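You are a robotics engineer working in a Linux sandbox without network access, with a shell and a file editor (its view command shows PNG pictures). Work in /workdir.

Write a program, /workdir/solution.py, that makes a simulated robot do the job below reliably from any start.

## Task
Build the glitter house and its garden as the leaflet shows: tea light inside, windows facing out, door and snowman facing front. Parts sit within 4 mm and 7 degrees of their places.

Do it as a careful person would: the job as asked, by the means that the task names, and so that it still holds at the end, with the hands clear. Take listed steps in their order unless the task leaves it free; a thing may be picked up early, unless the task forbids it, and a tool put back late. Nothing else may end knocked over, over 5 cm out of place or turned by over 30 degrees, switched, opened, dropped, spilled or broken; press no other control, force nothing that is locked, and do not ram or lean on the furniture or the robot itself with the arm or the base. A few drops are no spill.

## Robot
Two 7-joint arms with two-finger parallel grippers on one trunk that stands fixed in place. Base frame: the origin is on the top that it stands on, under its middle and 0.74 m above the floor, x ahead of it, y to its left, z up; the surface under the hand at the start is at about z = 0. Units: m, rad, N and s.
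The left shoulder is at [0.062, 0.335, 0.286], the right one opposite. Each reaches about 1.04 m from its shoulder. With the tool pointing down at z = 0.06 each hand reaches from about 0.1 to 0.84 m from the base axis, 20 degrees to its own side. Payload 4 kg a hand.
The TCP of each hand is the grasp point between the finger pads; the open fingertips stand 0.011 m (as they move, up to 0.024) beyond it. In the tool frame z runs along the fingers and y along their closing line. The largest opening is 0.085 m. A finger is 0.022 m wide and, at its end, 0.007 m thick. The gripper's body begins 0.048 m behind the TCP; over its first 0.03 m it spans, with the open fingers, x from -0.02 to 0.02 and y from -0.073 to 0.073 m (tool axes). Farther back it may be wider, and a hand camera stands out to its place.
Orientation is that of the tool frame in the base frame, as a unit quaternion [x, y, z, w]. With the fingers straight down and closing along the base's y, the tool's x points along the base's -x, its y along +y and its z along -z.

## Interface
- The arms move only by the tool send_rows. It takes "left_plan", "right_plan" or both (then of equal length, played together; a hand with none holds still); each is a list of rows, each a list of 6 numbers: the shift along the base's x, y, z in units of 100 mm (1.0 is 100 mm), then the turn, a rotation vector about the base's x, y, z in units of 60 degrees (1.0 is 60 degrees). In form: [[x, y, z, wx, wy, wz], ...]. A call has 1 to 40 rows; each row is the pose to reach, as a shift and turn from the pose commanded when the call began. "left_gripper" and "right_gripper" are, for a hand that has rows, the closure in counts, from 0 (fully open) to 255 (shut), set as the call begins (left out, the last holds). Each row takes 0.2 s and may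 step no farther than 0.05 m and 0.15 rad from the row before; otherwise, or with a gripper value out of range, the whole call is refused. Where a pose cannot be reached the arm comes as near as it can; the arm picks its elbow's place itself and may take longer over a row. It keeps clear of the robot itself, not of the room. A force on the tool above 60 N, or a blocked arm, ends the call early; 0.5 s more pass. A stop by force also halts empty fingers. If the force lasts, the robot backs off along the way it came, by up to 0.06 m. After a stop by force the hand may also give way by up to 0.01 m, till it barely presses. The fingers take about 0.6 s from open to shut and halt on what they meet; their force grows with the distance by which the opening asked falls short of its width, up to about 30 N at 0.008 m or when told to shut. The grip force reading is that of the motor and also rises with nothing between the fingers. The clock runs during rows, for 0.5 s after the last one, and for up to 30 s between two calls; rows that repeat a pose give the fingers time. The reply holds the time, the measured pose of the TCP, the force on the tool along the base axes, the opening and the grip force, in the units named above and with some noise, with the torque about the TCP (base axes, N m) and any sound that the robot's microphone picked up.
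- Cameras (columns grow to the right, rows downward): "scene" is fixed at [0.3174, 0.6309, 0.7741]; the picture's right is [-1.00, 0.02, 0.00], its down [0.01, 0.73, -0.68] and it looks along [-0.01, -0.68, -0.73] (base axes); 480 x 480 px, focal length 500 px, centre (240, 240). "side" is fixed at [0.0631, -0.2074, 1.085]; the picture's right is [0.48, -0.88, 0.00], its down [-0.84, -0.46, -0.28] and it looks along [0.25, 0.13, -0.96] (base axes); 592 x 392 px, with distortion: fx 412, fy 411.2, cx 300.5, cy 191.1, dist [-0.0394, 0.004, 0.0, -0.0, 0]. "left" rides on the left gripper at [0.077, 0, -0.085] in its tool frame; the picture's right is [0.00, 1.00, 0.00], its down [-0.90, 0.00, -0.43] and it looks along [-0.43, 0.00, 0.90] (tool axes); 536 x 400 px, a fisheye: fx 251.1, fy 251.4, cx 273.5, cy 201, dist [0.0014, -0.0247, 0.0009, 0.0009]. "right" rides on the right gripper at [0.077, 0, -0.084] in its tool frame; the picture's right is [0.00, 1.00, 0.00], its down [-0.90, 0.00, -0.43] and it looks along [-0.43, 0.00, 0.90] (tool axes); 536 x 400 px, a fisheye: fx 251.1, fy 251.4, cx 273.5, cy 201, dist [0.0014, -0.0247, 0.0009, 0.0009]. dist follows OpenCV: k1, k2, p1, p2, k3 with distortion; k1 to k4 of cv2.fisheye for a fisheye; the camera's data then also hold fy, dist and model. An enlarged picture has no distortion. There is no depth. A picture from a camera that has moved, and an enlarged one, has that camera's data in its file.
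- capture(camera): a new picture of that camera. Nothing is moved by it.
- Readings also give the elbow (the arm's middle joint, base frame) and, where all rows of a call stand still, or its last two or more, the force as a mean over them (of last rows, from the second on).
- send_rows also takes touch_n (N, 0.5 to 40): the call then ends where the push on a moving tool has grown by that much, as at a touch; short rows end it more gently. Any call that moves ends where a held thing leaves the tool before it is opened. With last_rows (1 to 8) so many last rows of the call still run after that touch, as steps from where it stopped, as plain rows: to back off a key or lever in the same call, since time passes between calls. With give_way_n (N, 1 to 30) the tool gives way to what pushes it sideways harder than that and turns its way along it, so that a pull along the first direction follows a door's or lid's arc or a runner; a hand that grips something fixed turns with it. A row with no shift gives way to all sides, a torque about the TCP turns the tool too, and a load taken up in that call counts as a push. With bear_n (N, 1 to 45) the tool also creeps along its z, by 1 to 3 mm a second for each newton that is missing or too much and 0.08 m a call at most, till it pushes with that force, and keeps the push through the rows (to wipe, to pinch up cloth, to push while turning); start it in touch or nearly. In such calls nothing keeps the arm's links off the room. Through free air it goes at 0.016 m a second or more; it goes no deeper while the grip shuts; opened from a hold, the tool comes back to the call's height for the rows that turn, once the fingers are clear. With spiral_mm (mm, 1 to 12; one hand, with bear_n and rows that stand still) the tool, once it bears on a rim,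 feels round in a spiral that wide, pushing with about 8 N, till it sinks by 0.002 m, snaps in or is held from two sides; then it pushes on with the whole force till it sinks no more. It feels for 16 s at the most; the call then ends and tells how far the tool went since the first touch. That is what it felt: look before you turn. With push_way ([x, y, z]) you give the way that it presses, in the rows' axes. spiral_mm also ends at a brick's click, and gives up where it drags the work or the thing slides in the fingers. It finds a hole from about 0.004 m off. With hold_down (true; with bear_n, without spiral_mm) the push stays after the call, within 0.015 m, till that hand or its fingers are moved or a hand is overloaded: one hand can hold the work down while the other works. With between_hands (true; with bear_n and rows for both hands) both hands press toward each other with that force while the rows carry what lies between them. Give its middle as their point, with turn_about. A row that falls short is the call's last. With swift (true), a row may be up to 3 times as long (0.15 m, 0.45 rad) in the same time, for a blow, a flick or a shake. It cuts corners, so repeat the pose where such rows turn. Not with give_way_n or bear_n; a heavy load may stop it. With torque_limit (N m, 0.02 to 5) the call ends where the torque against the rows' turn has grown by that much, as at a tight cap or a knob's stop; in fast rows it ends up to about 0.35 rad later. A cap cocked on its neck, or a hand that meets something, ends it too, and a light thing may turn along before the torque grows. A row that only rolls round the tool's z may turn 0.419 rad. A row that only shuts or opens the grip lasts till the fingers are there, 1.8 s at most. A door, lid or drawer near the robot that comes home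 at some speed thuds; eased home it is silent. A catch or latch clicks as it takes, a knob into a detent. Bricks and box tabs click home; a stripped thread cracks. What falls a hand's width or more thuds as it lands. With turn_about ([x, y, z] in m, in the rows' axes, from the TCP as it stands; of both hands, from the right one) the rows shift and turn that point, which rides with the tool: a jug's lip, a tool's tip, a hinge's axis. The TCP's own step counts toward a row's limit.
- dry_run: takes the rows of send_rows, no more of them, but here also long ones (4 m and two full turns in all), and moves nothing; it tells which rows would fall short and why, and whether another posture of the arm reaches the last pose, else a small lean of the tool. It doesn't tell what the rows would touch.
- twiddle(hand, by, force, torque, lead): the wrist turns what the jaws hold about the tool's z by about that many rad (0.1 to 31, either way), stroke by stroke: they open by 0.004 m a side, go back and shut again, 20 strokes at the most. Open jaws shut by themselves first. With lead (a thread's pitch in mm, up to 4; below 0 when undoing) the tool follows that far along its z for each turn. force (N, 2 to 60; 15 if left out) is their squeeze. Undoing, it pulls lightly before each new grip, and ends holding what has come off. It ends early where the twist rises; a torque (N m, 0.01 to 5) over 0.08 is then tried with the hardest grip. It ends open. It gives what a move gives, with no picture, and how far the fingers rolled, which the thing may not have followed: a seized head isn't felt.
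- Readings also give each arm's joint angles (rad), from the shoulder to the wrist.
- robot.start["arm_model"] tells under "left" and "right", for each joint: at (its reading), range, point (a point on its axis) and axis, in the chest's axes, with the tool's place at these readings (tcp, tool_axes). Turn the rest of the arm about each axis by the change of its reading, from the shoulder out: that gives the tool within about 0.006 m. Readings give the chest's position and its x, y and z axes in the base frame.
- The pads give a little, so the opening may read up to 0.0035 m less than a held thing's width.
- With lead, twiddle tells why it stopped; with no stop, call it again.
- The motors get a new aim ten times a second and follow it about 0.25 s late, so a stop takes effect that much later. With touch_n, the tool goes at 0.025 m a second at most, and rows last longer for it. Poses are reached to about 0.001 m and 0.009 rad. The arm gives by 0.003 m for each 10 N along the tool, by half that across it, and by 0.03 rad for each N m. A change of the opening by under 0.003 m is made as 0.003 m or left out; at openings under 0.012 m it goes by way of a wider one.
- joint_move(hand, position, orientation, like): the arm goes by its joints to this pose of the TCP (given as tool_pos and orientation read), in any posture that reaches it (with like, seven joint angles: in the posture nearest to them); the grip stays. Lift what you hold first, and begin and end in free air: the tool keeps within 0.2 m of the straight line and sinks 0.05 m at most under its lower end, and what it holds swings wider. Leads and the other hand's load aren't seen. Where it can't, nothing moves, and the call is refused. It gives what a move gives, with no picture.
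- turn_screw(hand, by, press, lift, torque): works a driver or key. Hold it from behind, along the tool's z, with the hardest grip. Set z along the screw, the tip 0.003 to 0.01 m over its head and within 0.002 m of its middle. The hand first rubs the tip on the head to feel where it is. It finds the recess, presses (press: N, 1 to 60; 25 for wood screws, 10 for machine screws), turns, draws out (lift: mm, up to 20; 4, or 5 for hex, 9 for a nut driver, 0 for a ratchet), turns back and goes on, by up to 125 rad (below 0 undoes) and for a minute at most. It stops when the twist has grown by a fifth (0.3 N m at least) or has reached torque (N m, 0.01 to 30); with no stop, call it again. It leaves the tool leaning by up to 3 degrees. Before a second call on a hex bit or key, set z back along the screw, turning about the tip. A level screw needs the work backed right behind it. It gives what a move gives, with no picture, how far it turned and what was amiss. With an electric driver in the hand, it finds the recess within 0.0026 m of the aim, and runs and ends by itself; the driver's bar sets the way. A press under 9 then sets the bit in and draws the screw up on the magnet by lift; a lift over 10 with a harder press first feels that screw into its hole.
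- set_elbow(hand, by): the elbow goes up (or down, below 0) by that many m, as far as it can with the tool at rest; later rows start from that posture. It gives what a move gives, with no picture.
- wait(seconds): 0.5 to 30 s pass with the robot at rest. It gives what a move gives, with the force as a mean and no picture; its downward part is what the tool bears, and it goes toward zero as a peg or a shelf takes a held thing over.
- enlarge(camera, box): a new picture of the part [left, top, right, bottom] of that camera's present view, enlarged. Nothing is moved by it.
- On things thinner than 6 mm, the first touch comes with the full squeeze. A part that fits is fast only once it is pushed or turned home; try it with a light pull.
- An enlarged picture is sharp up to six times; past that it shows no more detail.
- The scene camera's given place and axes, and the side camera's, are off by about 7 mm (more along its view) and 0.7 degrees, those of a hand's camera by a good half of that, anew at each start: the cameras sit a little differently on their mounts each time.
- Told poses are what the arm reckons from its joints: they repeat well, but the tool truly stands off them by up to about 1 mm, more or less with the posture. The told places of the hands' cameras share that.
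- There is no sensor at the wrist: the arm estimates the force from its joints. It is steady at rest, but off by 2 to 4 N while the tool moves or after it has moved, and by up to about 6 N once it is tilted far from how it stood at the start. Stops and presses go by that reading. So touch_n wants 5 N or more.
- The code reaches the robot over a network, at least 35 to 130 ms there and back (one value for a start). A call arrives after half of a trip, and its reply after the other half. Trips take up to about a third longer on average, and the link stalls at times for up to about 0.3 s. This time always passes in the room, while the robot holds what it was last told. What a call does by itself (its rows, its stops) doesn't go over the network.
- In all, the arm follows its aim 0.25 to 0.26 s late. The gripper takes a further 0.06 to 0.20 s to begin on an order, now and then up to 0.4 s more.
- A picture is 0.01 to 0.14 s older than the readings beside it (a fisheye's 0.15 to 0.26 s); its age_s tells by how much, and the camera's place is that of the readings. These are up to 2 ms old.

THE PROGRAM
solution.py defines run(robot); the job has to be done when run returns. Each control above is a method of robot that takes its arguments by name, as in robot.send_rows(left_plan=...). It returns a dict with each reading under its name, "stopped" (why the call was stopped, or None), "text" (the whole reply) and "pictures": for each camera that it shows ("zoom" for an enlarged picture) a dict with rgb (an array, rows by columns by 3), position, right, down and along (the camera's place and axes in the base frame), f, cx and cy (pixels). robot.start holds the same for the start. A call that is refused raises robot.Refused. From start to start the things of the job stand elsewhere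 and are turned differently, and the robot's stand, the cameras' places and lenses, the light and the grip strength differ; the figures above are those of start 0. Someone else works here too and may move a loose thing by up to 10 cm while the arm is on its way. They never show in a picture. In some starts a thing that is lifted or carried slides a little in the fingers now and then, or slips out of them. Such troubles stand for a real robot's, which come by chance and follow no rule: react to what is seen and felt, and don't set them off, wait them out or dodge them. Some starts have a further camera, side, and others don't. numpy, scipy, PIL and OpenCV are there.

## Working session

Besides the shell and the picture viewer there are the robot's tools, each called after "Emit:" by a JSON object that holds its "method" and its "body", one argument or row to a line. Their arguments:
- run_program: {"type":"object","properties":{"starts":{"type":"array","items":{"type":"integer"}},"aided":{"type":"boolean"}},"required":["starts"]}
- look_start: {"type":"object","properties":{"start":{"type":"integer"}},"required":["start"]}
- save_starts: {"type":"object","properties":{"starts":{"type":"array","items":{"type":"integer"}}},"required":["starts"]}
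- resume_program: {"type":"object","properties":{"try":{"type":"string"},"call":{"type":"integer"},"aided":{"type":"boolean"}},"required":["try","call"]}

Start 0 reads:
t: 0.0
left_tool_pos: [0.4568, 0.0579, 0.2639]
left_orientation: [-0.002, 1.0, 0.0, 0.001]
left_force: [0.0, 0.0, 0.0]
left_moment: [0.0, 0.0, 0.0]
left_finger_gap: 0.0853
left_gripper_force: 0.0
left_joint angles: [0.354, 0.475, -0.389, 1.417, 0.183, 1.283, 2.382]
left_elbow: [0.241, 0.2702, 0.6611]
right_tool_pos: [0.4519, -0.3022, 0.2771]
right_orientation: [0.0, 1.0, 0.0, 0.0]
right_force: [0.0, 0.0, 0.0]
right_moment: [0.0, 0.0, 0.0]
right_finger_gap: 0.0853
right_gripper_force: 0.1
right_joint angles: [-0.805, 0.709, -1.545, 1.662, 0.712, 1.484, 2.335]
right_elbow: [0.238, -0.532, 0.6088]
chest position: [0.0, -0.0, 0.2859]
chest axes: [[1.0, 0.0004, 0.0], [-0.0004, 1.0, 0.0], [0.0, 0.0, 1.0]]
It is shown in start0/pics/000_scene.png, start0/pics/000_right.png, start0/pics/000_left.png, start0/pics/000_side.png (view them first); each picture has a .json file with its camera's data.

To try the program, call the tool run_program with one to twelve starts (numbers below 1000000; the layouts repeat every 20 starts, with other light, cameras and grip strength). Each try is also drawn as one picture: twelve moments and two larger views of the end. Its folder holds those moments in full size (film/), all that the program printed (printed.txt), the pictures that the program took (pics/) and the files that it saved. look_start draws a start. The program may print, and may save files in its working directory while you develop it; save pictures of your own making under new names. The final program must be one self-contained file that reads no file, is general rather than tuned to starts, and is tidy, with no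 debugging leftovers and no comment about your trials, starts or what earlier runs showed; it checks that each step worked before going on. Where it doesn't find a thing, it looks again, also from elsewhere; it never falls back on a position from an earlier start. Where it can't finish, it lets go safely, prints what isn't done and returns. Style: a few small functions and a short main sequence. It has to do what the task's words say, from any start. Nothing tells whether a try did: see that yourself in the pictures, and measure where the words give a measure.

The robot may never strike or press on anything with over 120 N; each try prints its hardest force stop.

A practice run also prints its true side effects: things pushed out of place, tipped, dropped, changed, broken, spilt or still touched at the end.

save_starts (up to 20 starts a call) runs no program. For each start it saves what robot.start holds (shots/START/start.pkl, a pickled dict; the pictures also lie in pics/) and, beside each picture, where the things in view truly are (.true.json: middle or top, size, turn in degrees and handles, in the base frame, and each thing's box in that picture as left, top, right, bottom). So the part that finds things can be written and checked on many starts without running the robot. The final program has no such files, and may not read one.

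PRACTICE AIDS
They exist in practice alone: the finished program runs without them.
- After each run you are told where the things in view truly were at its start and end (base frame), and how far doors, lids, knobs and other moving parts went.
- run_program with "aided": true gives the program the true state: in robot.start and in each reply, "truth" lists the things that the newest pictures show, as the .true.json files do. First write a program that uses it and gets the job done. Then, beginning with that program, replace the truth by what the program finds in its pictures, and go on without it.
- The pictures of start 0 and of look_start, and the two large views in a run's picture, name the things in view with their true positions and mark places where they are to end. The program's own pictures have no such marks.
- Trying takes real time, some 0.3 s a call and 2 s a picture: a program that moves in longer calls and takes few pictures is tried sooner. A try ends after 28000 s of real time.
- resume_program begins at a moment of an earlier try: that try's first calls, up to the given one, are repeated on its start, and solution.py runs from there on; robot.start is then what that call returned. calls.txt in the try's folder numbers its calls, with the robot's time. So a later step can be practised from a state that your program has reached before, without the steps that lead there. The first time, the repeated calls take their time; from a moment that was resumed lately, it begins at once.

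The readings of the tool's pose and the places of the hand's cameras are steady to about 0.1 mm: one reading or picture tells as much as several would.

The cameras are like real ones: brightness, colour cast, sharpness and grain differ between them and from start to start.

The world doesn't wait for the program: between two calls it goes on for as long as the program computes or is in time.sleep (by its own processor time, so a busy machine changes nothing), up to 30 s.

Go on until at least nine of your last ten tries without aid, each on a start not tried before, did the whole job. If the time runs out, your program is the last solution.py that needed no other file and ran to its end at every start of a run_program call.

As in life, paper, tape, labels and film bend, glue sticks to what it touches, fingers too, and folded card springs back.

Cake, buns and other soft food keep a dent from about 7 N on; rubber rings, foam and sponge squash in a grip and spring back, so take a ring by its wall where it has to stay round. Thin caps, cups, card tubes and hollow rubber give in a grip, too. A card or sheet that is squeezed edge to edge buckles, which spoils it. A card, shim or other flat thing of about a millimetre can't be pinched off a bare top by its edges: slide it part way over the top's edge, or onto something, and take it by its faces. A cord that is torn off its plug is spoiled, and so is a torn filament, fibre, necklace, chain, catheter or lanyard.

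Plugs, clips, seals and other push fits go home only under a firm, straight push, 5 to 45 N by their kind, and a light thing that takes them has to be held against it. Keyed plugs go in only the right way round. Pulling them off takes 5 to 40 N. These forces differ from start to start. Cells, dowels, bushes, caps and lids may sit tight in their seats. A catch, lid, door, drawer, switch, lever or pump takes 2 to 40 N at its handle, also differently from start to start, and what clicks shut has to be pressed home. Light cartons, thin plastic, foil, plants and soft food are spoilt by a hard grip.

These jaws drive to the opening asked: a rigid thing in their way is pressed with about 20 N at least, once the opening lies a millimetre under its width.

```bash
cd /workdir; ls -laR . | head -50; cat start0/pics/*.json
```

```text
.:
total 16
drwxr-xr-x  4 agent agent 4096 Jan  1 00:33 .
drwxr-xr-x 22 root  root  4096 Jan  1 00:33 ..
drwxr-xr-x  2 agent agent 4096 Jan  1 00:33 pics
drwxr-xr-x  3 agent agent 4096 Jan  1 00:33 start0

./pics:
total 8
drwxr-xr-x 2 agent agent 4096 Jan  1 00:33 .
drwxr-xr-x 4 agent agent 4096 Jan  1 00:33 ..

./start0:
total 12
drwxr-xr-x 3 agent agent 4096 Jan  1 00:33 .
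drwxr-xr-x 4 agent agent 4096 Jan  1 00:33 ..
drwxr-xr-x 2 agent agent 4096 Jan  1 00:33 pics

./start0/pics:
total 1440
drwxr-xr-x 2 agent agent   4096 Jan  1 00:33 .
drwxr-xr-x 3 agent agent   4096 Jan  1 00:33 ..
-rw-r--r-- 1 agent agent    270 Jan  1  1970 000_left.json
-rw-r--r-- 1 agent agent 336981 Jan  1  1970 000_left.png
-rw-r--r-- 1 agent agent    273 Jan  1  1970 000_right.json
-rw-r--r-- 1 agent agent 326551 Jan  1  1970 000_right.png
-rw-r--r-- 1 agent agent    197 Jan  1  1970 000_scene.json
-rw-r--r-- 1 agent agent 383533 Jan  1  1970 000_scene.png
-rw-r--r-- 1 agent agent    270 Jan  1  1970 000_side.json
-rw-r--r-- 1 agent agent 393601 Jan  1  1970 000_side.png
{"position": [0.3789, 0.057, 0.3475], "right": [-0.0048, 1.0, -0.0013], "down": [0.9016, 0.0048, 0.4326], "along": [0.4326, 0.001, -0.9016], "f": 251.1, "cx": 273.5, "cy": 201.0, "fy": 251.4, "dist": [0.0014, -0.0247, 0.0009, 0.0009], "model": "fisheye", "age_s": 0.167}{"position": [0.3754, -0.3018, 0.3619], "right": [-0.0008, 1.0, -0.0006], "down": [0.9022, 0.001, 0.4313], "along": [0.4314, -0.0003, -0.9022], "f": 251.1, "cx": 273.5, "cy": 201.0, "fy": 251.4, "dist": [0.0014, -0.0247, 0.0009, 0.0009], "model": "fisheye", "age_s": 0.197}{"position": [0.3174, 0.6309, 0.7741], "right": [-0.9998, 0.0183, 0.0], "down": [0.0134, 0.7312, -0.682], "along": [-0.0125, -0.6819, -0.7314], "f": 499.6, "cx": 240.0, "cy": 240.0, "age_s": 0.108}{"position": [0.0631, -0.2074, 1.085], "right": [0.4755, -0.8797, 0.0], "down": [-0.8438, -0.4561, -0.2829], "along": [0.2489, 0.1345, -0.9591], "f": 412.0, "cx": 300.5, "cy": 191.1, "fy": 411.2, "dist": [-0.0394, 0.004, 0.0, -0.0, 0], "model": "radial", "age_s": 0.098}
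```

View /workdir/start0/pics/000_scene.png

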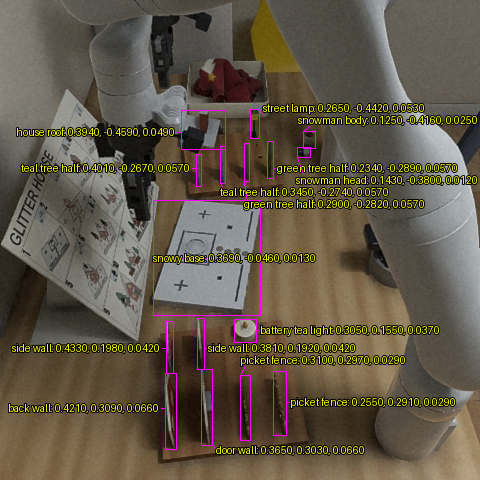

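View /workdir/start0/pics/000_right.png

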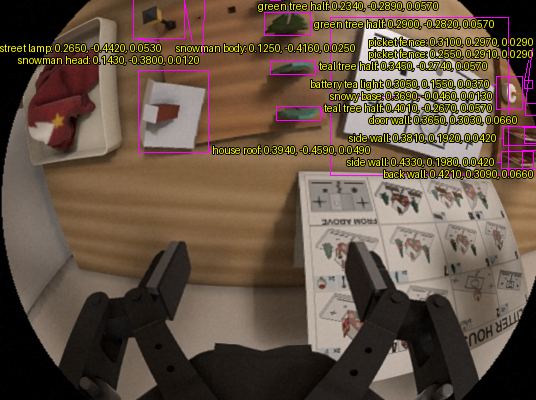

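View /workdir/start0/pics/000_left.png

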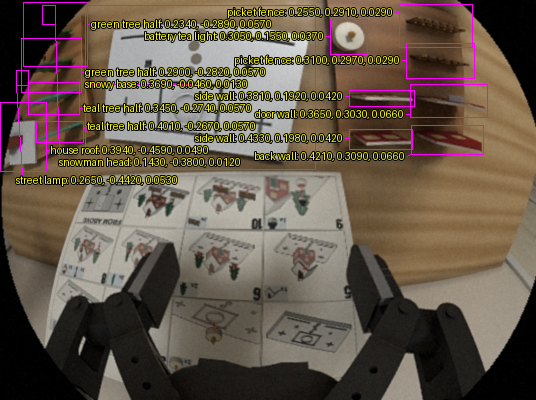

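View /workdir/start0/pics/000_side.png

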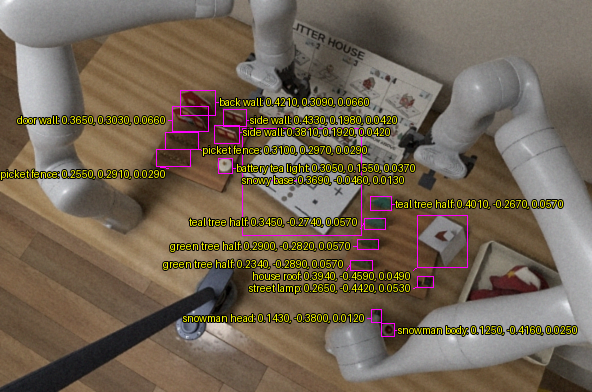

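Emit:
{"method": "save_starts", "body": {
  "starts": [0,1,2,3,4,5,6,7,8,9,10,11,12,13,14,15,16,17,18,19]
}}

```text
shots/0: start.pkl, pics/000_scene.true.json, pics/000_right.true.json, pics/000_left.true.json, pics/000_side.true.json
shots/1: start.pkl, pics/000_scene.true.json, pics/000_right.true.json, pics/000_left.true.json, pics/000_side.true.json
shots/2: start.pkl, pics/000_scene.true.json, pics/000_right.true.json, pics/000_left.true.json, pics/000_side.true.json
shots/3: start.pkl, pics/000_scene.true.json, pics/000_right.true.json, pics/000_left.true.json, pics/000_side.true.json
shots/4: start.pkl, pics/000_scene.true.json, pics/000_right.true.json, pics/000_left.true.json, pics/000_side.true.json
shots/5: start.pkl, pics/000_scene.true.json, pics/000_right.true.json, pics/000_left.true.json, pics/000_side.true.json
shots/6: start.pkl, pics/000_scene.true.json, pics/000_right.true.json, pics/000_left.true.json, pics/000_side.true.json
shots/7: start.pkl, pics/000_scene.true.json, pics/000_right.true.json, pics/000_left.true.json, pics/000_side.true.json
shots/8: start.pkl, pics/000_scene.true.json, pics/000_right.true.json, pics/000_left.true.json, pics/000_side.true.json
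shots/9: start.pkl, pics/000_scene.true.json, pics/000_right.true.json, pics/000_left.true.json, pics/000_side.true.json
shots/10: start.pkl, pics/000_scene.true.json, pics/000_right.true.json, pics/000_left.true.json, pics/000_side.true.json
shots/11: start.pkl, pics/000_scene.true.json, pics/000_right.true.json, pics/000_left.true.json, pics/000_side.true.json
shots/12: start.pkl, pics/000_scene.true.json, pics/000_right.true.json, pics/000_left.true.json, pics/000_side.true.json
shots/13: start.pkl, pics/000_scene.true.json, pics/000_right.true.json, pics/000_left.true.json, pics/000_side.true.json
shots/14: start.pkl, pics/000_scene.true.json, pics/000_right.true.json, pics/000_left.true.json, pics/000_side.true.json
shots/15: start.pkl, pics/000_scene.true.json, pics/000_right.true.json, pics/000_left.true.json, pics/000_side.true.json
shots/16: start.pkl, pics/000_scene.true.json, pics/000_right.true.json, pics/000_left.true.json, pics/000_side.true.json
shots/17: start.pkl, pics/000_scene.true.json, pics/000_right.true.json, pics/000_left.true.json, pics/000_side.true.json
shots/18: start.pkl, pics/000_scene.true.json, pics/000_right.true.json, pics/000_left.true.json, pics/000_side.true.json
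shots/19: start.pkl, pics/000_scene.true.json, pics/000_right.true.json, pics/000_left.true.json, pics/000_side.true.json
```

```bash
cd /workdir; nproc; free -g; python3 -c "import cv2, scipy, numpy; print(cv2.__version__, scipy.__version__, numpy.__version__)"; python3 --version; pip list 2>/dev/null | head -50
```

```text
2
               total        used        free      shared  buff/cache   available
Mem:               3           0           3           0           0           3
Swap:              0           0           0
4.12.0 1.16.1 2.3.5
Python 3.13.15
```

```bash
cd /workdir; ls shots/0 shots/0/pics; cat shots/0/pics/000_scene.true.json; python3 -c "
import pickle
s=pickle.load(open('shots/0/start.pkl','rb'))
for k,v in s.items():
    if k=='pictures':
        for c,p in v.items(): print(c,{a:(b if a!='rgb' else b.shape) for a,b in p.items()})
    else: print(k,':',v)
"
```

```text
shots/0:
pics
start.pkl

shots/0/pics:
000_left.json
000_left.png
000_left.true.json
000_right.json
000_right.png
000_right.true.json
000_scene.json
000_scene.png
000_scene.true.json
000_side.json
000_side.png
000_side.true.json
{"time_s": 0.0, "things": [{"name": "snowy base", "centre": [0.369, -0.046, 0.013], "size": [0.28, 0.17, 0.026], "yaw": -99.0, "tilt": 0, "foot_top_z": [0.0, 0.026], "box": [153, 200, 260, 315]}, {"name": "battery tea light", "centre": [0.305, 0.155, 0.037], "size": [0.038, 0.038, 0.037], "yaw": 0.0, "tilt": 0, "foot_top_z": [0.018, 0.055], "box": [234, 319, 256, 342]}, {"name": "door wall", "centre": [0.365, 0.303, 0.066], "size": [0.09, 0.011, 0.119], "yaw": -84.0, "tilt": 0, "foot_top_z": [0.006, 0.125], "box": [201, 369, 212, 445]}, {"name": "back wall", "centre": [0.421, 0.309, 0.066], "size": [0.09, 0.003, 0.119], "yaw": -84.0, "tilt": 0, "foot_top_z":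 [0.006, 0.125], "box": [165, 373, 176, 449]}, {"name": "side wall", "centre": [0.381, 0.192, 0.042], "size": [0.06, 0.003, 0.072], "yaw": -84.0, "tilt": 0, "foot_top_z": [0.006, 0.078], "box": [197, 318, 204, 369]}, {"name": "side wall", "centre": [0.433, 0.198, 0.042], "size": [0.06, 0.003, 0.072], "yaw": -84.0, "tilt": 0, "foot_top_z": [0.006, 0.078], "box": [166, 321, 173, 373]}, {"name": "house roof", "centre": [0.394, -0.459, 0.049], "size": [0.104, 0.088, 0.081], "yaw": 74.0, "tilt": 11, "foot_top_z": [0.0, 0.099], "box": [181, 110, 225, 149]}, {"name": "green tree half", "centre": [0.234, -0.289, 0.057], "size": [0.058, 0.003, 0.102], "yaw": -82.0, "tilt": 0, "foot_top_z": [0.006, 0.108], "box": [267, 141, 273, 178]}, {"name": "teal tree half", "centre": [0.345, -0.274, 0.057], "size": [0.058, 0.003, 0.102], "yaw": -82.0, "tilt": 0, "foot_top_z": [0.006, 0.108], "box": [220, 146, 225, 183]}, {"name": "green tree half", "centre": [0.29, -0.282, 0.057], "size": [0.058, 0.003, 0.102], "yaw": -82.0, "tilt": 0, "foot_top_z": [0.006, 0.108], "box": [244, 143, 249, 181]}, {"name": "teal tree half", "centre": [0.401, -0.267, 0.057], "size": [0.058, 0.003, 0.102], "yaw": -82.0, "tilt": 0, "foot_top_z": [0.006, 0.108], "box": [196, 154, 201, 186]}, {"name": "picket fence", "centre": [0.255, 0.291, 0.029], "size": [0.09, 0.003, 0.046], "yaw": -84.0, "tilt": 0, "foot_top_z": [0.006, 0.052], "box": [273, 371, 286, 435]}, {"name": "picket fence", "centre": [0.31, 0.297, 0.029], "size": [0.09, 0.003, 0.046], "yaw": -84.0, "tilt": 0, "foot_top_z": [0.006, 0.052], "box": [240, 375, 250, 440]}, {"name": "snowman body", "centre": [0.125, -0.416, 0.025], "size": [0.03, 0.03, 0.049], "yaw": 94.0, "tilt": 0, "foot_top_z": [0.0, 0.049], "box": [303, 131, 315, 148]}, {"name": "snowman head",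 "centre": [0.143, -0.38, 0.012], "size": [0.024, 0.024, 0.03], "yaw": 93.0, "tilt": 85, "foot_top_z": [-0.006, 0.03], "box": [297, 147, 310, 157]}, {"name": "street lamp", "centre": [0.265, -0.442, 0.053], "size": [0.02, 0.02, 0.093], "yaw": -82.0, "tilt": 0, "foot_top_z": [0.006, 0.099], "box": [250, 109, 259, 138]}]}stopped : None
text : t: 0.0
left_tool_pos: [0.4568, 0.0579, 0.2639]
left_orientation: [-0.002, 1.0, 0.0, 0.001]
left_force: [0.0, 0.0, 0.0]
left_moment: [0.0, 0.0, 0.0]
left_finger_gap: 0.0853
left_gripper_force: 0.0
left_joint angles: [0.354, 0.475, -0.389, 1.417, 0.183, 1.283, 2.382]
left_elbow: [0.241, 0.2702, 0.6611]
right_tool_pos: [0.4519, -0.3022, 0.2771]
right_orientation: [0.0, 1.0, 0.0, 0.0]
right_force: [0.0, 0.0, 0.0]
right_moment: [0.0, 0.0, 0.0]
right_finger_gap: 0.0853
right_gripper_force: 0.1
right_joint angles: [-0.805, 0.709, -1.545, 1.662, 0.712, 1.484, 2.335]
right_elbow: [0.238, -0.532, 0.6088]
chest position: [0.0, -0.0, 0.2859]
chest axes: [[1.0, 0.0004, 0.0], [-0.0004, 1.0, 0.0], [0.0, 0.0, 1.0]]
t : 0.0
left_tool_pos : [0.4568, 0.0579, 0.2639]
left_orientation : [-0.002, 1.0, 0.0, 0.001]
left_force : [0.0, 0.0, 0.0]
left_moment : [0.0, 0.0, 0.0]
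left_finger_gap : 0.0853
left_gripper_force : 0.0
left_joint angles : [0.354, 0.475, -0.389, 1.417, 0.183, 1.283, 2.382]
left_elbow : [0.241, 0.2702, 0.6611]
right_tool_pos : [0.4519, -0.3022, 0.2771]
right_orientation : [0.0, 1.0, 0.0, 0.0]
right_force : [0.0, 0.0, 0.0]
right_moment : [0.0, 0.0, 0.0]
right_finger_gap : 0.0853
right_gripper_force : 0.1
right_joint angles : [-0.805, 0.709, -1.545, 1.662, 0.712, 1.484, 2.335]
right_elbow : [0.238, -0.532, 0.6088]
chest position : [0.0, -0.0, 0.2859]
chest axes : [[1.0, 0.0004, 0.0], [-0.0004, 1.0, 0.0], [0.0, 0.0, 1.0]]
scene {'position': array([0.3174, 0.6309, 0.7741]), 'right': array([-0.9998,  0.0183,  0.    ]), 'down': array([ 0.0134,  0.7312, -0.682 ]), 'along': array([-0.0125, -0.6819, -0.7314]), 'f': 499.6, 'cx': 240.0, 'cy': 240.0, 'age_s': 0.108, 'rgb': (480, 480, 3)}
right {'position': array([ 0.3754, -0.3018,  0.3619]), 'right': array([-8.e-04,  1.e+00, -6.e-04]), 'down': array([0.9022, 0.001 , 0.4313]), 'along': array([ 4.314e-01, -3.000e-04, -9.022e-01]), 'f': 251.1, 'cx': 273.5, 'cy': 201.0, 'fy': 251.4, 'dist': array([ 0.0014, -0.0247,  0.0009,  0.0009]), 'model': 'fisheye', 'age_s': 0.197, 'rgb': (400, 536, 3)}
left {'position': array([0.3789, 0.057 , 0.3475]), 'right': array([-0.0048,  1.    , -0.0013]), 'down': array([0.9016, 0.0048, 0.4326]), 'along': array([ 0.4326,  0.001 , -0.9016]), 'f': 251.1, 'cx': 273.5, 'cy': 201.0, 'fy': 251.4, 'dist': array([ 0.0014, -0.0247,  0.0009,  0.0009]), 'model': 'fisheye', 'age_s': 0.167, 'rgb': (400, 536, 3)}
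side {'position': array([ 0.0631, -0.2074,  1.085 ]), 'right': array([ 0.4755, -0.8797,  0.    ]), 'down': array([-0.8438, -0.4561, -0.2829]), 'along': array([ 0.2489,  0.1345, -0.9591]), 'f': 412.0, 'cx': 300.5, 'cy': 191.1, 'fy': 411.2, 'dist': array([-0.0394,  0.004 ,  0.    , -0.    ,  0.    ]), 'model': 'radial', 'age_s': 0.098, 'rgb': (392, 592, 3)}
arm_model : {'left': {'at': [0.3536, 0.4756, -0.38956, 1.41668, 0.18378, 1.28299, 2.38185], 'range': [[-3.05433, 3.05433], [-2.19911, 2.19911], [-3.05433, 3.05433], [0.03491, 2.53073], [-3.05433, 3.05433], [-2.04204, 2.04204], [-3.05433, 3.05433]], 'point': [[0.06, 0.33, -0.1283], [0.0619, 0.335, 0.0], [0.1544, 0.3077, 0.1871], [0.2407, 0.2695, 0.3752], [0.3822, 0.1276, 0.3175], [0.4561, 0.0578, 0.2877], [0.4564, 0.0577, 0.1202]], 'axis': [[0.0, 0.0, -1.0], [0.3463, 0.9381, 0.0], [0.4295, -0.1585, 0.889], [0.6371, 0.7509, -0.1739], [0.6984, -0.6578, -0.2821], [0.686, 0.7276, 0.0014], [0.0024, -0.0002, -1.0]], 'slides': [False, False, False, False, False, False, False], 'tcp': [0.4567, 0.0576, -0.0218], 'tool_axes': [[-1.0, -0.0037, -0.0024], [-0.0037, 1.0, -0.0003], [0.0024, -0.0002, -1.0]]}, 'right': {'at': [-0.80529, 0.70895, -1.54497, 1.66208, 0.71244, 1.48423, 2.33577], 'range': [[-3.05433, 3.05433], [-2.19911, 2.19911], [-3.05433, 3.05433], [0.03491, 2.53073], [-3.05433, 3.05433], [-2.04204, 2.04204], [-3.05433, 3.05433]], 'point': [[0.06, -0.33, -0.1283], [0.0561, -0.3337, 0.0], [0.1464, -0.4369, 0.1597], [0.2381, -0.532, 0.3236], [0.3787, -0.3787, 0.3098], [0.4517, -0.3024, 0.3007], [0.4517, -0.3023, 0.1333]], 'axis': [[0.0, 0.0, 1.0], [0.721, 0.6929, 0.0], [-0.4511, 0.4694, -0.7591], [-0.5072, 0.565, 0.6508], [-0.6902, -0.7185, 0.086], [-0.7212, 0.6927, -0.0006], [-0.0008, 0.0, 1.0]], 'slides': [False, False, False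, False, False, False, False], 'tcp': [0.4518, -0.3023, -0.0088], 'tool_axes': [[-1.0, 0.0002, -0.0008], [0.0002, 1.0, 0.0], [0.0008, 0.0, -1.0]]}}
```

```bash
cd /workdir; python3 -c "
import json,glob,os
from PIL import Image
import numpy as np
for s in range(20):
    T={}
    print('--- start',s, sorted(os.path.basename(f)[4:-4] for f in glob.glob(f'shots/{s}/pics/*.png')))
    best=max((json.load(open(f))['things'] for f in glob.glob(f'shots/{s}/pics/*.true.json')),key=len)
    print(len(best),'; '.join(f\"{t['name'].replace(' ','_')[:9]} {t['centre']} {t['yaw']:.0f}/{t['tilt']}\" for t in best if t['name'] in('snowy base','door wall','house roof','snowman body','snowman head','street lamp','battery tea light')))
ims=[Image.open(f'shots/{s}/pics/000_scene.png') for s in range(20)]
W=Image.new('RGB',(480*4,480*3))
for i in range(12): W.paste(ims[i].resize((480,480)),(480*(i%4),480*(i//4)))
W.save('pics/scenes_a.png')
print([i.size for i in ims])
"
```

```text
--- start 0 ['left', 'right', 'scene', 'side']
16 snowy_bas [0.369, -0.046, 0.013] -99/0; battery_t [0.305, 0.155, 0.037] 0/0; door_wall [0.365, 0.303, 0.066] -84/0; house_roo [0.394, -0.459, 0.049] 74/11; snowman_b [0.125, -0.416, 0.025] 94/0; snowman_h [0.143, -0.38, 0.012] 93/85; street_la [0.265, -0.442, 0.053] -82/0
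--- start 1 ['left', 'right', 'scene', 'side']
16 snowy_bas [0.318, -0.05, 0.013] -80/0; battery_t [0.241, 0.166, 0.037] 134/0; door_wall [0.324, 0.295, 0.066] -90/0; house_roo [0.373, -0.46, 0.049] 58/11; snowman_b [0.064, -0.448, 0.025] -97/0; snowman_h [0.428, -0.383, 0.012] 94/82; street_la [0.2, -0.427, 0.053] -91/0
--- start 2 ['left', 'right', 'scene', 'side']
16 snowy_bas [0.327, 0.003, 0.013] -79/0; battery_t [0.231, 0.228, 0.037] 44/0; door_wall [0.378, 0.347, 0.066] -98/0; house_roo [0.391, -0.423, 0.049] 148/10; snowman_b [0.523, -0.25, 0.025] 102/0; snowman_h [0.512, -0.312, 0.012] -81/82; street_la [0.249, -0.386, 0.053] -90/0
--- start 3 ['left', 'right', 'scene', 'side']
16 snowy_bas [0.37, -0.002, 0.013] -91/0; battery_t [0.279, 0.19, 0.037] -97/0; door_wall [0.384, 0.344, 0.066] -91/0; house_roo [0.396, -0.37, 0.059] -132/0; snowman_b [0.066, -0.192, 0.025] -136/0; snowman_h [0.169, -0.153, 0.015] 36/0; street_la [0.263, -0.383, 0.053] -90/0
--- start 4 ['left', 'right', 'scene', 'side']
16 snowy_bas [0.333, 0.0, 0.013] -85/0; battery_t [0.273, 0.197, 0.037] 42/0; door_wall [0.37, 0.352, 0.066] -89/0; house_roo [0.416, -0.409, 0.049] 122/11; snowman_b [0.151, -0.147, 0.025] 31/0; snowman_h [0.176, -0.201, 0.012] -99/82; street_la [0.269, -0.373, 0.053] -93/0
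--- start 5 ['left', 'right', 'scene', 'side']
16 snowy_bas [0.353, 0.016, 0.013] -99/0; battery_t [0.283, 0.233, 0.037] 90/0; door_wall [0.374, 0.345, 0.066] -90/0; house_roo [0.429, -0.421, 0.049] -56/11; snowman_b [0.479, -0.235, 0.015] -84/90; snowman_h [0.182, -0.188, 0.015] -5/0; street_la [0.263, -0.383, 0.053] -90/0
--- start 6 ['left', 'right', 'scene', 'side']
16 snowy_bas [0.325, 0.008, 0.013] -91/0; battery_t [0.26, 0.236, 0.037] -171/0; door_wall [0.383, 0.338, 0.066] -92/0; house_roo [0.44, -0.347, 0.049] -151/10; snowman_b [0.263, -0.452, 0.025] -135/0; snowman_h [0.345, -0.168, 0.015] 124/0; street_la [0.258, -0.382, 0.053] -90/0
--- start 7 ['left', 'right', 'scene', 'side']
16 snowy_bas [0.309, 0.018, 0.013] -90/0; battery_t [0.258, 0.213, 0.037] 19/0; door_wall [0.367, 0.351, 0.066] -86/0; house_roo [0.404, -0.351, 0.059] -152/0; snowman_b [0.285, -0.443, 0.025] 152/0; snowman_h [0.178, -0.4, 0.015] 128/0; street_la [0.263, -0.383, 0.053] -90/0
--- start 8 ['left', 'right', 'scene', 'side']
16 snowy_bas [0.348, 0.043, 0.013] -81/0; battery_t [0.247, 0.281, 0.037] 158/0; door_wall [0.377, 0.389, 0.066] -95/0; house_roo [0.361, -0.355, 0.049] -86/11; snowman_b [0.157, -0.094, 0.025] -70/0; snowman_h [0.194, -0.016, 0.015] -27/0; street_la [0.269, -0.338, 0.053] -86/0
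--- start 9 ['left', 'right', 'scene', 'side']
16 snowy_bas [0.309, -0.108, 0.013] -74/0; battery_t [0.231, 0.115, 0.037] -104/0; door_wall [0.372, 0.246, 0.066] -94/0; house_roo [0.457, -0.454, 0.049] -164/10; snowman_b [0.181, -0.496, 0.025] 82/0; snowman_h [0.468, -0.303, 0.015] 121/0; street_la [0.263, -0.483, 0.053] -90/0
--- start 10 ['left', 'right', 'scene', 'side']
16 snowy_bas [0.32, -0.021, 0.013] -89/0; battery_t [0.305, 0.159, 0.019] 4/91; door_wall [0.373, 0.354, 0.066] -85/0; house_roo [0.419, -0.406, 0.049] -101/11; snowman_b [0.176, -0.41, 0.025] 115/0; snowman_h [0.491, -0.281, 0.012] -98/85; street_la [0.263, -0.383, 0.053] -90/0
--- start 11 ['left', 'right', 'scene', 'side']
16 snowy_bas [0.368, 0.1, 0.013] -78/0; battery_t [0.25, 0.348, 0.037] 132/0; door_wall [0.377, 0.447, 0.066] -92/0; house_roo [0.424, -0.235, 0.059] -66/0; snowman_b [0.111, -0.245, 0.025] 65/0; snowman_h [0.311, -0.363, 0.015] -24/0; street_la [0.257, -0.281, 0.053] -90/0
--- start 12 ['left', 'right', 'scene', 'side']
16 snowy_bas [0.332, -0.004, 0.013] -104/0; battery_t [0.271, 0.197, 0.037] 27/0; door_wall [0.374, 0.345, 0.066] -90/0; house_roo [0.43, -0.344, 0.059] 136/0; snowman_b [0.138, -0.342, 0.025] -10/0; snowman_h [0.236, -0.313, 0.033] 88/0; street_la [0.263, -0.383, 0.053] -90/0
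--- start 13 ['left', 'right', 'scene', 'side']
16 snowy_bas [0.309, -0.008, 0.013] -86/0; battery_t [0.227, 0.21, 0.037] 138/0; door_wall [0.324, 0.345, 0.066] -90/0; house_roo [0.332, -0.367, 0.059] 179/0; snowman_b [0.17, -0.062, 0.025] -159/0; snowman_h [0.244, -0.47, 0.015] 177/0; street_la [0.213, -0.386, 0.053] -87/0
--- start 14 ['left', 'right', 'scene', 'side']
16 snowy_bas [0.25, -0.08, 0.013] -84/0; battery_t [0.231, 0.146, 0.037] 10/0; door_wall [0.324, 0.245, 0.066] -90/0; house_roo [0.446, -0.391, 0.049] 92/13; snowman_b [0.286, -0.557, 0.025] -141/0; snowman_h [0.067, -0.411, 0.015] 43/0; street_la [0.213, -0.483, 0.053] -90/0
--- start 15 ['left', 'right', 'scene', 'side']
16 snowy_bas [0.355, 0.05, 0.013] -82/0; battery_t [0.305, 0.259, 0.037] -141/0; door_wall [0.373, 0.401, 0.066] -83/0; house_roo [0.429, -0.322, 0.049] 172/11; snowman_b [0.188, -0.107, 0.025] 65/0; snowman_h [0.27, -0.377, 0.015] 30/0; street_la [0.263, -0.333, 0.053] -90/0
--- start 16 ['left', 'right', 'scene', 'side']
16 snowy_bas [0.251, 0.078, 0.013] -93/0; battery_t [0.155, 0.3, 0.037] -134/0; door_wall [0.274, 0.445, 0.066] -90/0; house_roo [0.351, -0.276, 0.049] -32/11; snowman_b [0.033, -0.251, 0.025] -125/0; snowman_h [0.249, -0.348, 0.015] 20/0; street_la [0.163, -0.283, 0.053] -90/0
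--- start 17 ['left', 'right', 'scene', 'side']
16 snowy_bas [0.276, 0.033, 0.013] -94/0; battery_t [0.184, 0.213, 0.019] 171/91; door_wall [0.324, 0.384, 0.066] -98/0; house_roo [0.454, -0.245, 0.049] 163/11; snowman_b [0.165, -0.409, 0.025] 136/0; snowman_h [0.314, -0.385, 0.015] -85/0; street_la [0.212, -0.335, 0.053] -90/0
--- start 18 ['left', 'right', 'scene', 'side']
16 snowy_bas [0.25, 0.081, 0.013] -92/0; battery_t [0.259, 0.237, 0.013] -19/131; door_wall [0.324, 0.452, 0.066] -87/0; house_roo [0.444, -0.234, 0.049] 92/13; snowman_b [0.247, -0.348, 0.025] 36/0; snowman_h [0.162, -0.328, 0.015] -5/0; street_la [0.213, -0.283, 0.053] -90/0
--- start 19 ['left', 'right', 'scene', 'side']
16 snowy_bas [0.255, -0.006, 0.013] -100/0; battery_t [0.166, 0.198, 0.037] -161/0; door_wall [0.274, 0.345, 0.066] -90/0; house_roo [0.272, -0.433, 0.051] -172/13; snowman_b [0.1, 0.046, 0.025] 114/0; snowman_h [0.167, -0.443, 0.015] -7/0; street_la [0.171, -0.381, 0.053] -87/0
[(480, 480), (480, 480), (480, 480), (480, 480), (480, 480), (480, 480), (480, 480), (480, 480), (480, 480), (480, 480), (480, 480), (480, 480), (480, 480), (480, 480), (480, 480), (480, 480), (480, 480), (480, 480), (480, 480), (480, 480)]
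```

View /workdir/pics/scenes_a.png

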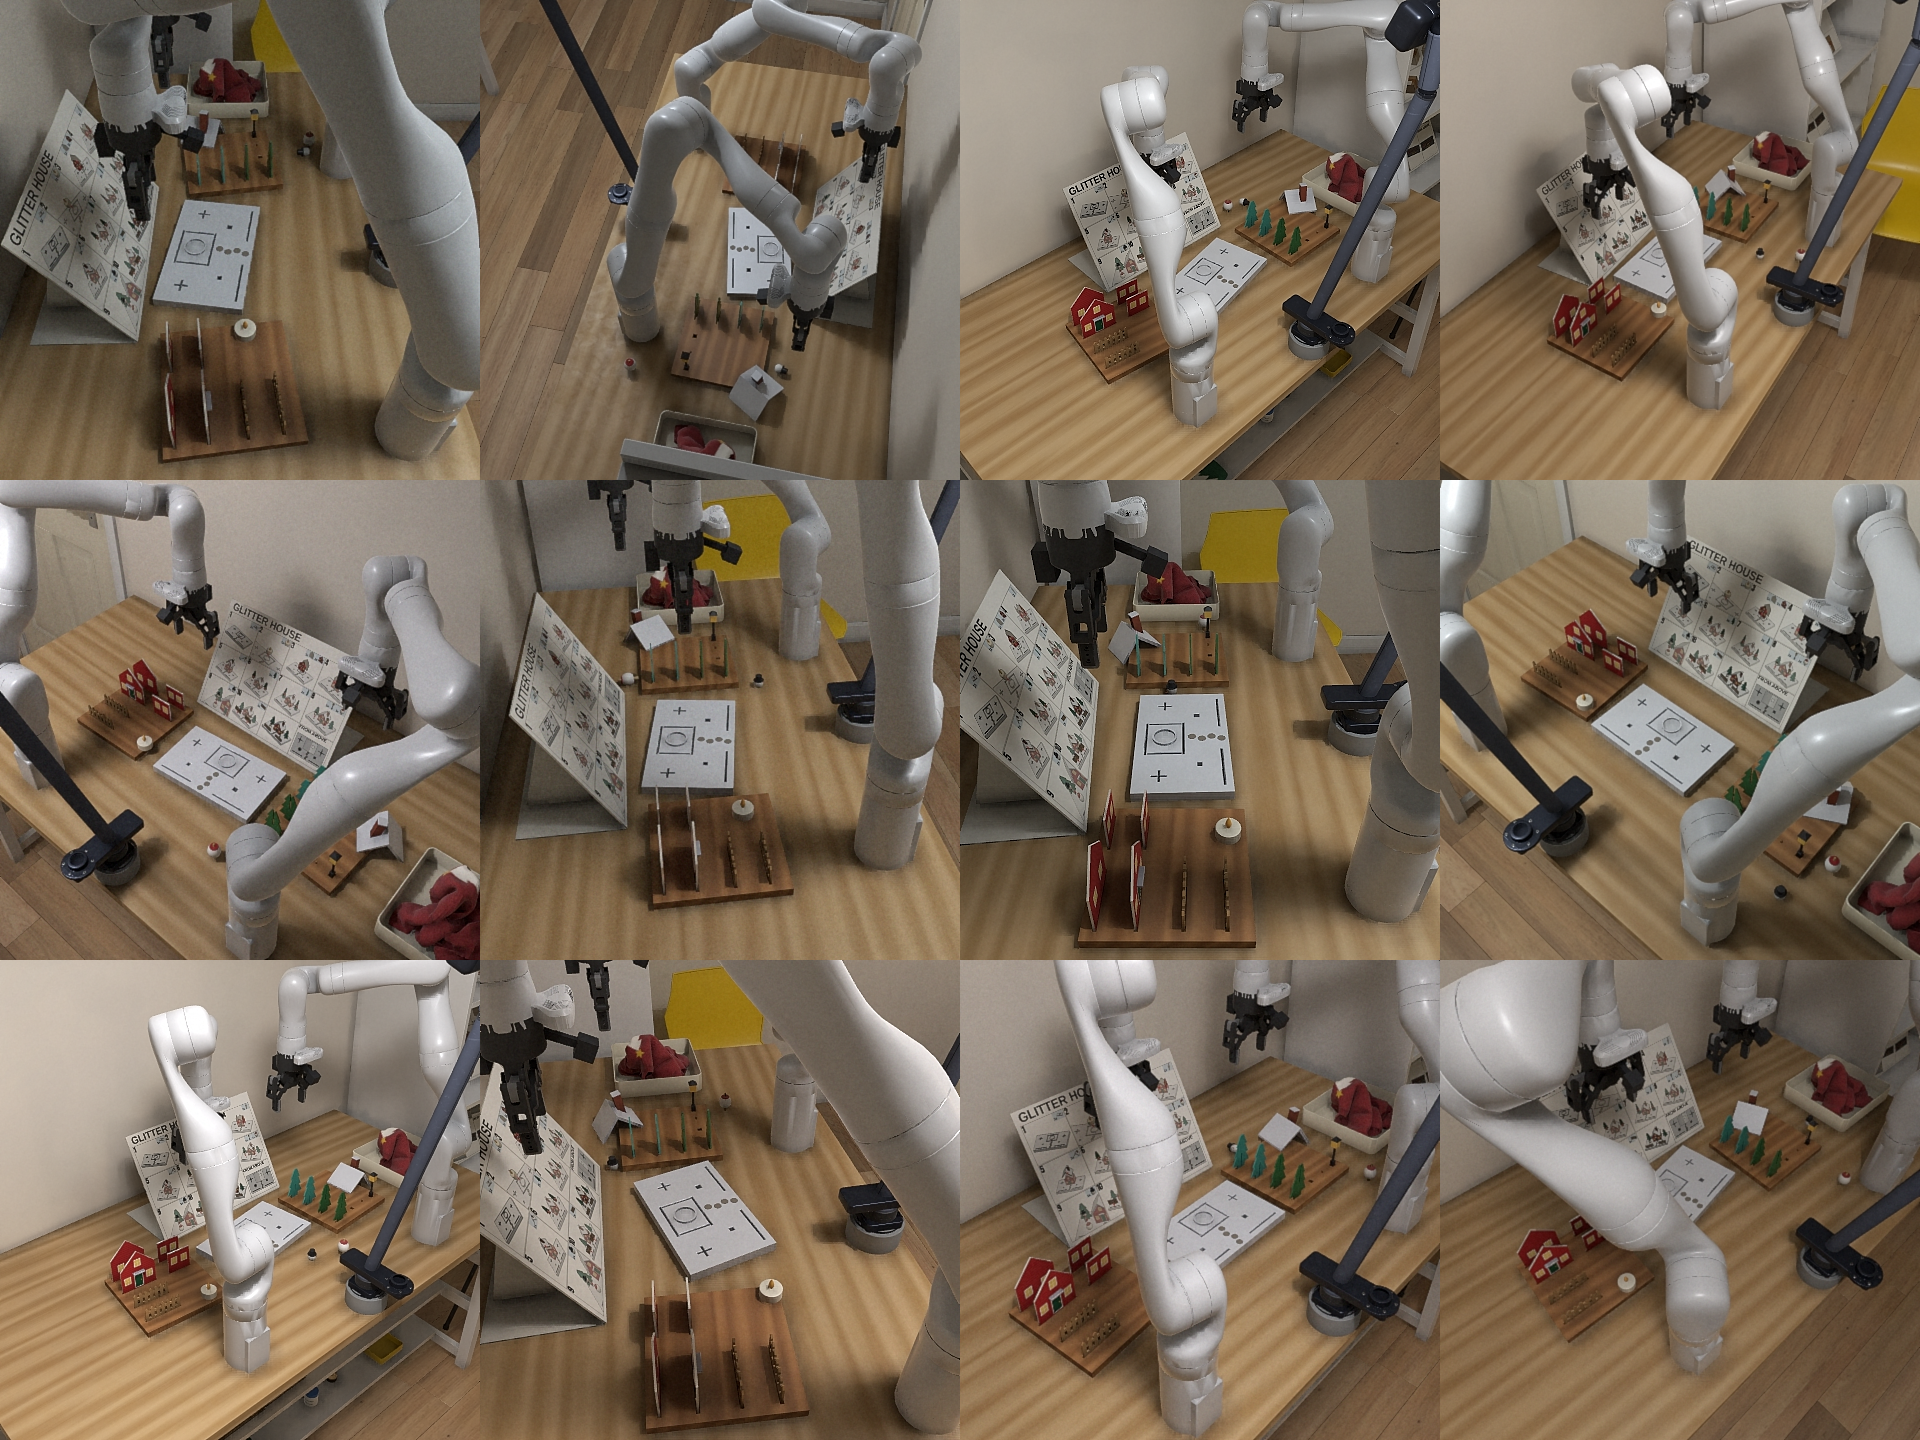

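```bash
mkdir -p /workdir/dev; cd /workdir; cat > dev/lib0.py <<'EOF'
import numpy as np, cv2, pickle
from scipy.spatial.transform import Rotation as Rot
DOWN = Rot.from_quat([0,1,0,0])
def down(yaw=0.0, pitch=0.0):
    return Rot.from_euler('z', yaw, degrees=True)*Rot.from_euler('y', -pitch, degrees=True)*DOWN
class Bot:
    def __init__(s, robot):
        s.r=robot; s.last=robot.start; s.n=0
        s.cmd={h:(np.array(robot.start[h+'_tool_pos']),Rot.from_quat(robot.start[h+'_orientation'])) for h in('left','right')}
    def move(s,h,p,R=None,step=0.04,grip=None,hold=0,**kw):
        p0,R0=s.cmd[h]; p=np.array(p,float); R=R0 if R is None else R
        rv=(R*R0.inv()).as_rotvec()
        n=int(max(1,np.ceil(np.linalg.norm(p-p0)/step),np.ceil(np.linalg.norm(rv)/0.14)))
        rows=[list((p-p0)*k/n*10)+list(rv*k/n/(np.pi/3)) for k in range(1,n+1)]
        rows+= [rows[-1]]*hold
        a={h+'_plan':[[float(x) for x in r] for r in rows]}
        if grip is not None: a[h+'_gripper']=int(grip)
        s.last=s.r.send_rows(**a,**kw); s.cmd[h]=(p,R)
        if s.last['stopped']:
            print('STOP',s.last['stopped']); s.cmd[h]=(np.array(s.last[h+'_tool_pos']),Rot.from_quat(s.last[h+'_orientation']))
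        return s.last
    def keep(s,name,rep):
        pickle.dump(rep,open(name+'.pkl','wb'))
EOF
cat dev/lib0.py > solution.py; cat >> solution.py <<'EOF'
def run(robot):
    b=Bot(robot)
    r=b.move('left',[0.36,0.0,0.30],down(0,25),hold=2); print(r['text'], r['pictures'].keys())
    r=robot.capture(camera='left'); print(r['text'])
    for box in ([130,90,410,300],[130,90,280,200],[260,90,410,200],[130,180,280,290],[260,180,410,290]):
        r=robot.enlarge(camera='left',box=box); p=r['pictures']['zoom']; print({k:(v if k!='rgb' else v.shape) for k,v in p.items()})
    print(r['text'])
    r=robot.enlarge(camera='side',box=[270,10,450,190]); p=r['pictures']['zoom']; print({k:(v if k!='rgb' else v.shape) for k,v in p.items()})
EOF
```

```text
(no output)
```

Emit:
{"method": "run_program", "body": {
  "starts": [0],
  "aided": true
}}

```text
start 0: the program ran to its end; ended at 2 s after 8 calls; force stops 0; side effects: none; picture: runs/002_start0/film.png
truly, at the start (base frame, m): snowy base middle [0.369, -0.046, 0.013], turned -99.0 degrees; battery tea light middle [0.305, 0.155, 0.037], turned 0.0 degrees; door wall middle [0.365, 0.303, 0.066], turned -84.0 degrees; back wall middle [0.421, 0.309, 0.066], turned -84.0 degrees; side wall middle [0.381, 0.192, 0.042], turned -84.0 degrees; side wall middle [0.433, 0.198, 0.042], turned -84.0 degrees; house roof middle [0.394, -0.459, 0.049], turned 74.0 degrees; green tree half middle [0.234, -0.289, 0.057], turned -82.0 degrees; teal tree half middle [0.345, -0.274, 0.057], turned -82.0 degrees; green tree half middle [0.29, -0.282, 0.057], turned -82.0 degrees; teal tree half middle [0.401, -0.267, 0.057], turned -82.0 degrees; picket fence middle [0.255, 0.291, 0.029], turned -84.0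 degrees; picket fence middle [0.31, 0.297, 0.029], turned -84.0 degrees; snowman body middle [0.125, -0.416, 0.025], turned 94.0 degrees; snowman head middle [0.143, -0.38, 0.012], turned 93.0 degrees; street lamp middle [0.265, -0.442, 0.053], turned -82.0 degrees
truly, at the end (base frame, m): snowy base middle [0.369, -0.046, 0.013], turned -99.0 degrees; battery tea light middle [0.305, 0.155, 0.037], turned 0.0 degrees; door wall middle [0.365, 0.303, 0.066], turned -84.0 degrees; back wall middle [0.421, 0.309, 0.066], turned -84.0 degrees; side wall middle [0.381, 0.192, 0.042], turned -84.0 degrees; side wall middle [0.433, 0.198, 0.042], turned -84.0 degrees; house roof middle [0.394, -0.459, 0.049], turned 74.0 degrees; green tree half middle [0.234, -0.289, 0.057], turned -82.0 degrees; teal tree half middle [0.345, -0.274, 0.057], turned -82.0 degrees; green tree half middle [0.29, -0.282, 0.057], turned -82.0 degrees; teal tree half middle [0.401, -0.267, 0.057], turned -82.0 degrees; picket fence middle [0.255, 0.291, 0.029], turned -84.0 degrees; picket fence middle [0.31, 0.297, 0.029], turned -84.0 degrees; snowman body middle [0.125, -0.416, 0.025], turned 94.0 degrees; snowman head middle [0.143, -0.38, 0.012], turned 93.0 degrees; street lamp middle [0.265, -0.442, 0.053], turned -82.0 degrees
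t: 1.8
left_tool_pos: [0.3598, -0.0005, 0.3]
left_orientation: [-0.001, 0.976, -0.001, 0.217]
left_force: [-0.2, 0.5, -0.1]
left_mean force: [-0.44, 0.38, 0.16]
left_moment: [0.02, -0.06, 0.2]
left_finger_gap: 0.0853
left_gripper_force: 0.2
left_joint angles: [0.82, 0.208, -0.333, 1.759, 0.539, 1.054, 1.759]
left_elbow: [0.122, 0.272, 0.6979]
right_tool_pos: [0.4519, -0.3022, 0.277]
right_orientation: [0.0, 1.0, 0.0, 0.0]
right_force: [-0.1, -0.1, 0.2]
right_mean force: [-0.05, -0.06, 0.12]
right_moment: [-0.04, -0.01, -0.07]
right_finger_gap: 0.0853
right_gripper_force: 0.2
right_joint angles: [-0.805, 0.709, -1.545, 1.662, 0.712, 1.484, 2.335]
right_elbow: [0.238, -0.532, 0.6088]
left joints allow a turn about the tool's z of: [1.396, -5.061]
chest position: [0.0, -0.0, 0.2859]
chest axes: [[1.0, 0.0, 0.0], [0.0, 1.0, 0.0], [0.0, 0.0, 1.0]] dict_keys([])
taken
{'position': array([ 0.2535, -0.0009,  0.3436]), 'right': array([-0.0022,  1.    , -0.0043]), 'down': array([0.6348, 0.0047, 0.7727]), 'along': array([ 0.7727, -0.0011, -0.6348]), 'f': 393.6, 'cx': 276.5, 'cy': 281.1, 'age_s': 0.186, 'rgb': (536, 536, 3)}
{'position': array([ 0.2535, -0.0009,  0.3436]), 'right': array([-0.0022,  1.    , -0.0043]), 'down': array([0.6349, 0.0047, 0.7726]), 'along': array([ 0.7726, -0.001 , -0.6349]), 'f': 733.5, 'cx': 515.4, 'cy': 468.4, 'age_s': 0.169, 'rgb': (536, 536, 3)}
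{'position': array([ 0.2535, -0.0009,  0.3436]), 'right': array([-0.0023,  1.    , -0.0043]), 'down': array([0.635 , 0.0047, 0.7726]), 'along': array([ 0.7726, -0.001 , -0.635 ]), 'f': 747.8, 'cx': 43.1, 'cy': 469.3, 'age_s': 0.186, 'rgb': (536, 536, 3)}
{'position': array([ 0.2535, -0.001 ,  0.3436]), 'right': array([-0.0023,  1.    , -0.0043]), 'down': array([0.635 , 0.0047, 0.7725]), 'along': array([ 0.7725, -0.001 , -0.635 ]), 'f': 757.4, 'cx': 515.5, 'cy': 144.0, 'age_s': 0.17, 'rgb': (536, 536, 3)}
{'position': array([ 0.2535, -0.001 ,  0.3436]), 'right': array([-0.0023,  1.    , -0.0042]), 'down': array([0.6351, 0.0047, 0.7725]), 'along': array([ 0.7725, -0.001 , -0.6351]), 'f': 771.4, 'cx': 43.3, 'cy': 143.3, 'age_s': 0.186, 'rgb': (536, 536, 3)}
3.07 times; it has an f, cx and cy of its own
{'position': array([ 0.0631, -0.2074,  1.085 ]), 'right': array([ 0.4755, -0.8797,  0.    ]), 'down': array([-0.8438, -0.4561, -0.2829]), 'along': array([ 0.2489,  0.1345, -0.9591]), 'f': 885.4, 'cx': 166.2, 'cy': 394.8, 'age_s': 0.101, 'rgb': (393, 592, 3)}
```

```bash
cd /workdir; ls -R runs/002_start0; cat runs/002_start0/calls.txt; python3 -c "
from PIL import Image
import glob
fs=sorted(glob.glob('runs/002_start0/pics/*.png'));print(fs)
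ims=[Image.open(f) for f in fs if 'zoom' in f][:1]+[Image.open(f) for f in fs if 'left' in f][-1:]
W=Image.new('RGB',(1072,536))
for i,im in enumerate(ims): W.paste(im.rotate(180),(536*i,0))
W.save('pics/t.png')
"
```

```text
runs/002_start0:
calls.txt
film
film.png
pics
printed.txt
solution.py

runs/002_start0/film:
00_0s.png
01_0s.png
02_0s.png
03_0s.png
04_0s.png
05_0s.png
06_2s.png
07_2s.png
08_2s.png
09_2s.png
10_2s.png
11_2s.png

runs/002_start0/pics:
000_left.json
000_left.png
000_right.json
000_right.png
000_scene.json
000_scene.png
000_side.json
000_side.png
002_left.json
002_left.png
003_zoom.json
003_zoom.png
004_zoom.json
004_zoom.png
005_zoom.json
005_zoom.png
006_zoom.json
006_zoom.png
007_zoom.json
007_zoom.png
008_zoom.json
008_zoom.png
1 1.8 s send_rows
2 1.8 s capture
3 1.9 s enlarge
4 1.9 s enlarge
5 1.9 s enlarge
6 2.0 s enlarge
7 2.0 s enlarge
8 2.1 s enlarge
['runs/002_start0/pics/000_left.png', 'runs/002_start0/pics/000_right.png', 'runs/002_start0/pics/000_scene.png', 'runs/002_start0/pics/000_side.png', 'runs/002_start0/pics/002_left.png', 'runs/002_start0/pics/003_zoom.png', 'runs/002_start0/pics/004_zoom.png', 'runs/002_start0/pics/005_zoom.png', 'runs/002_start0/pics/006_zoom.png', 'runs/002_start0/pics/007_zoom.png', 'runs/002_start0/pics/008_zoom.png']
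```

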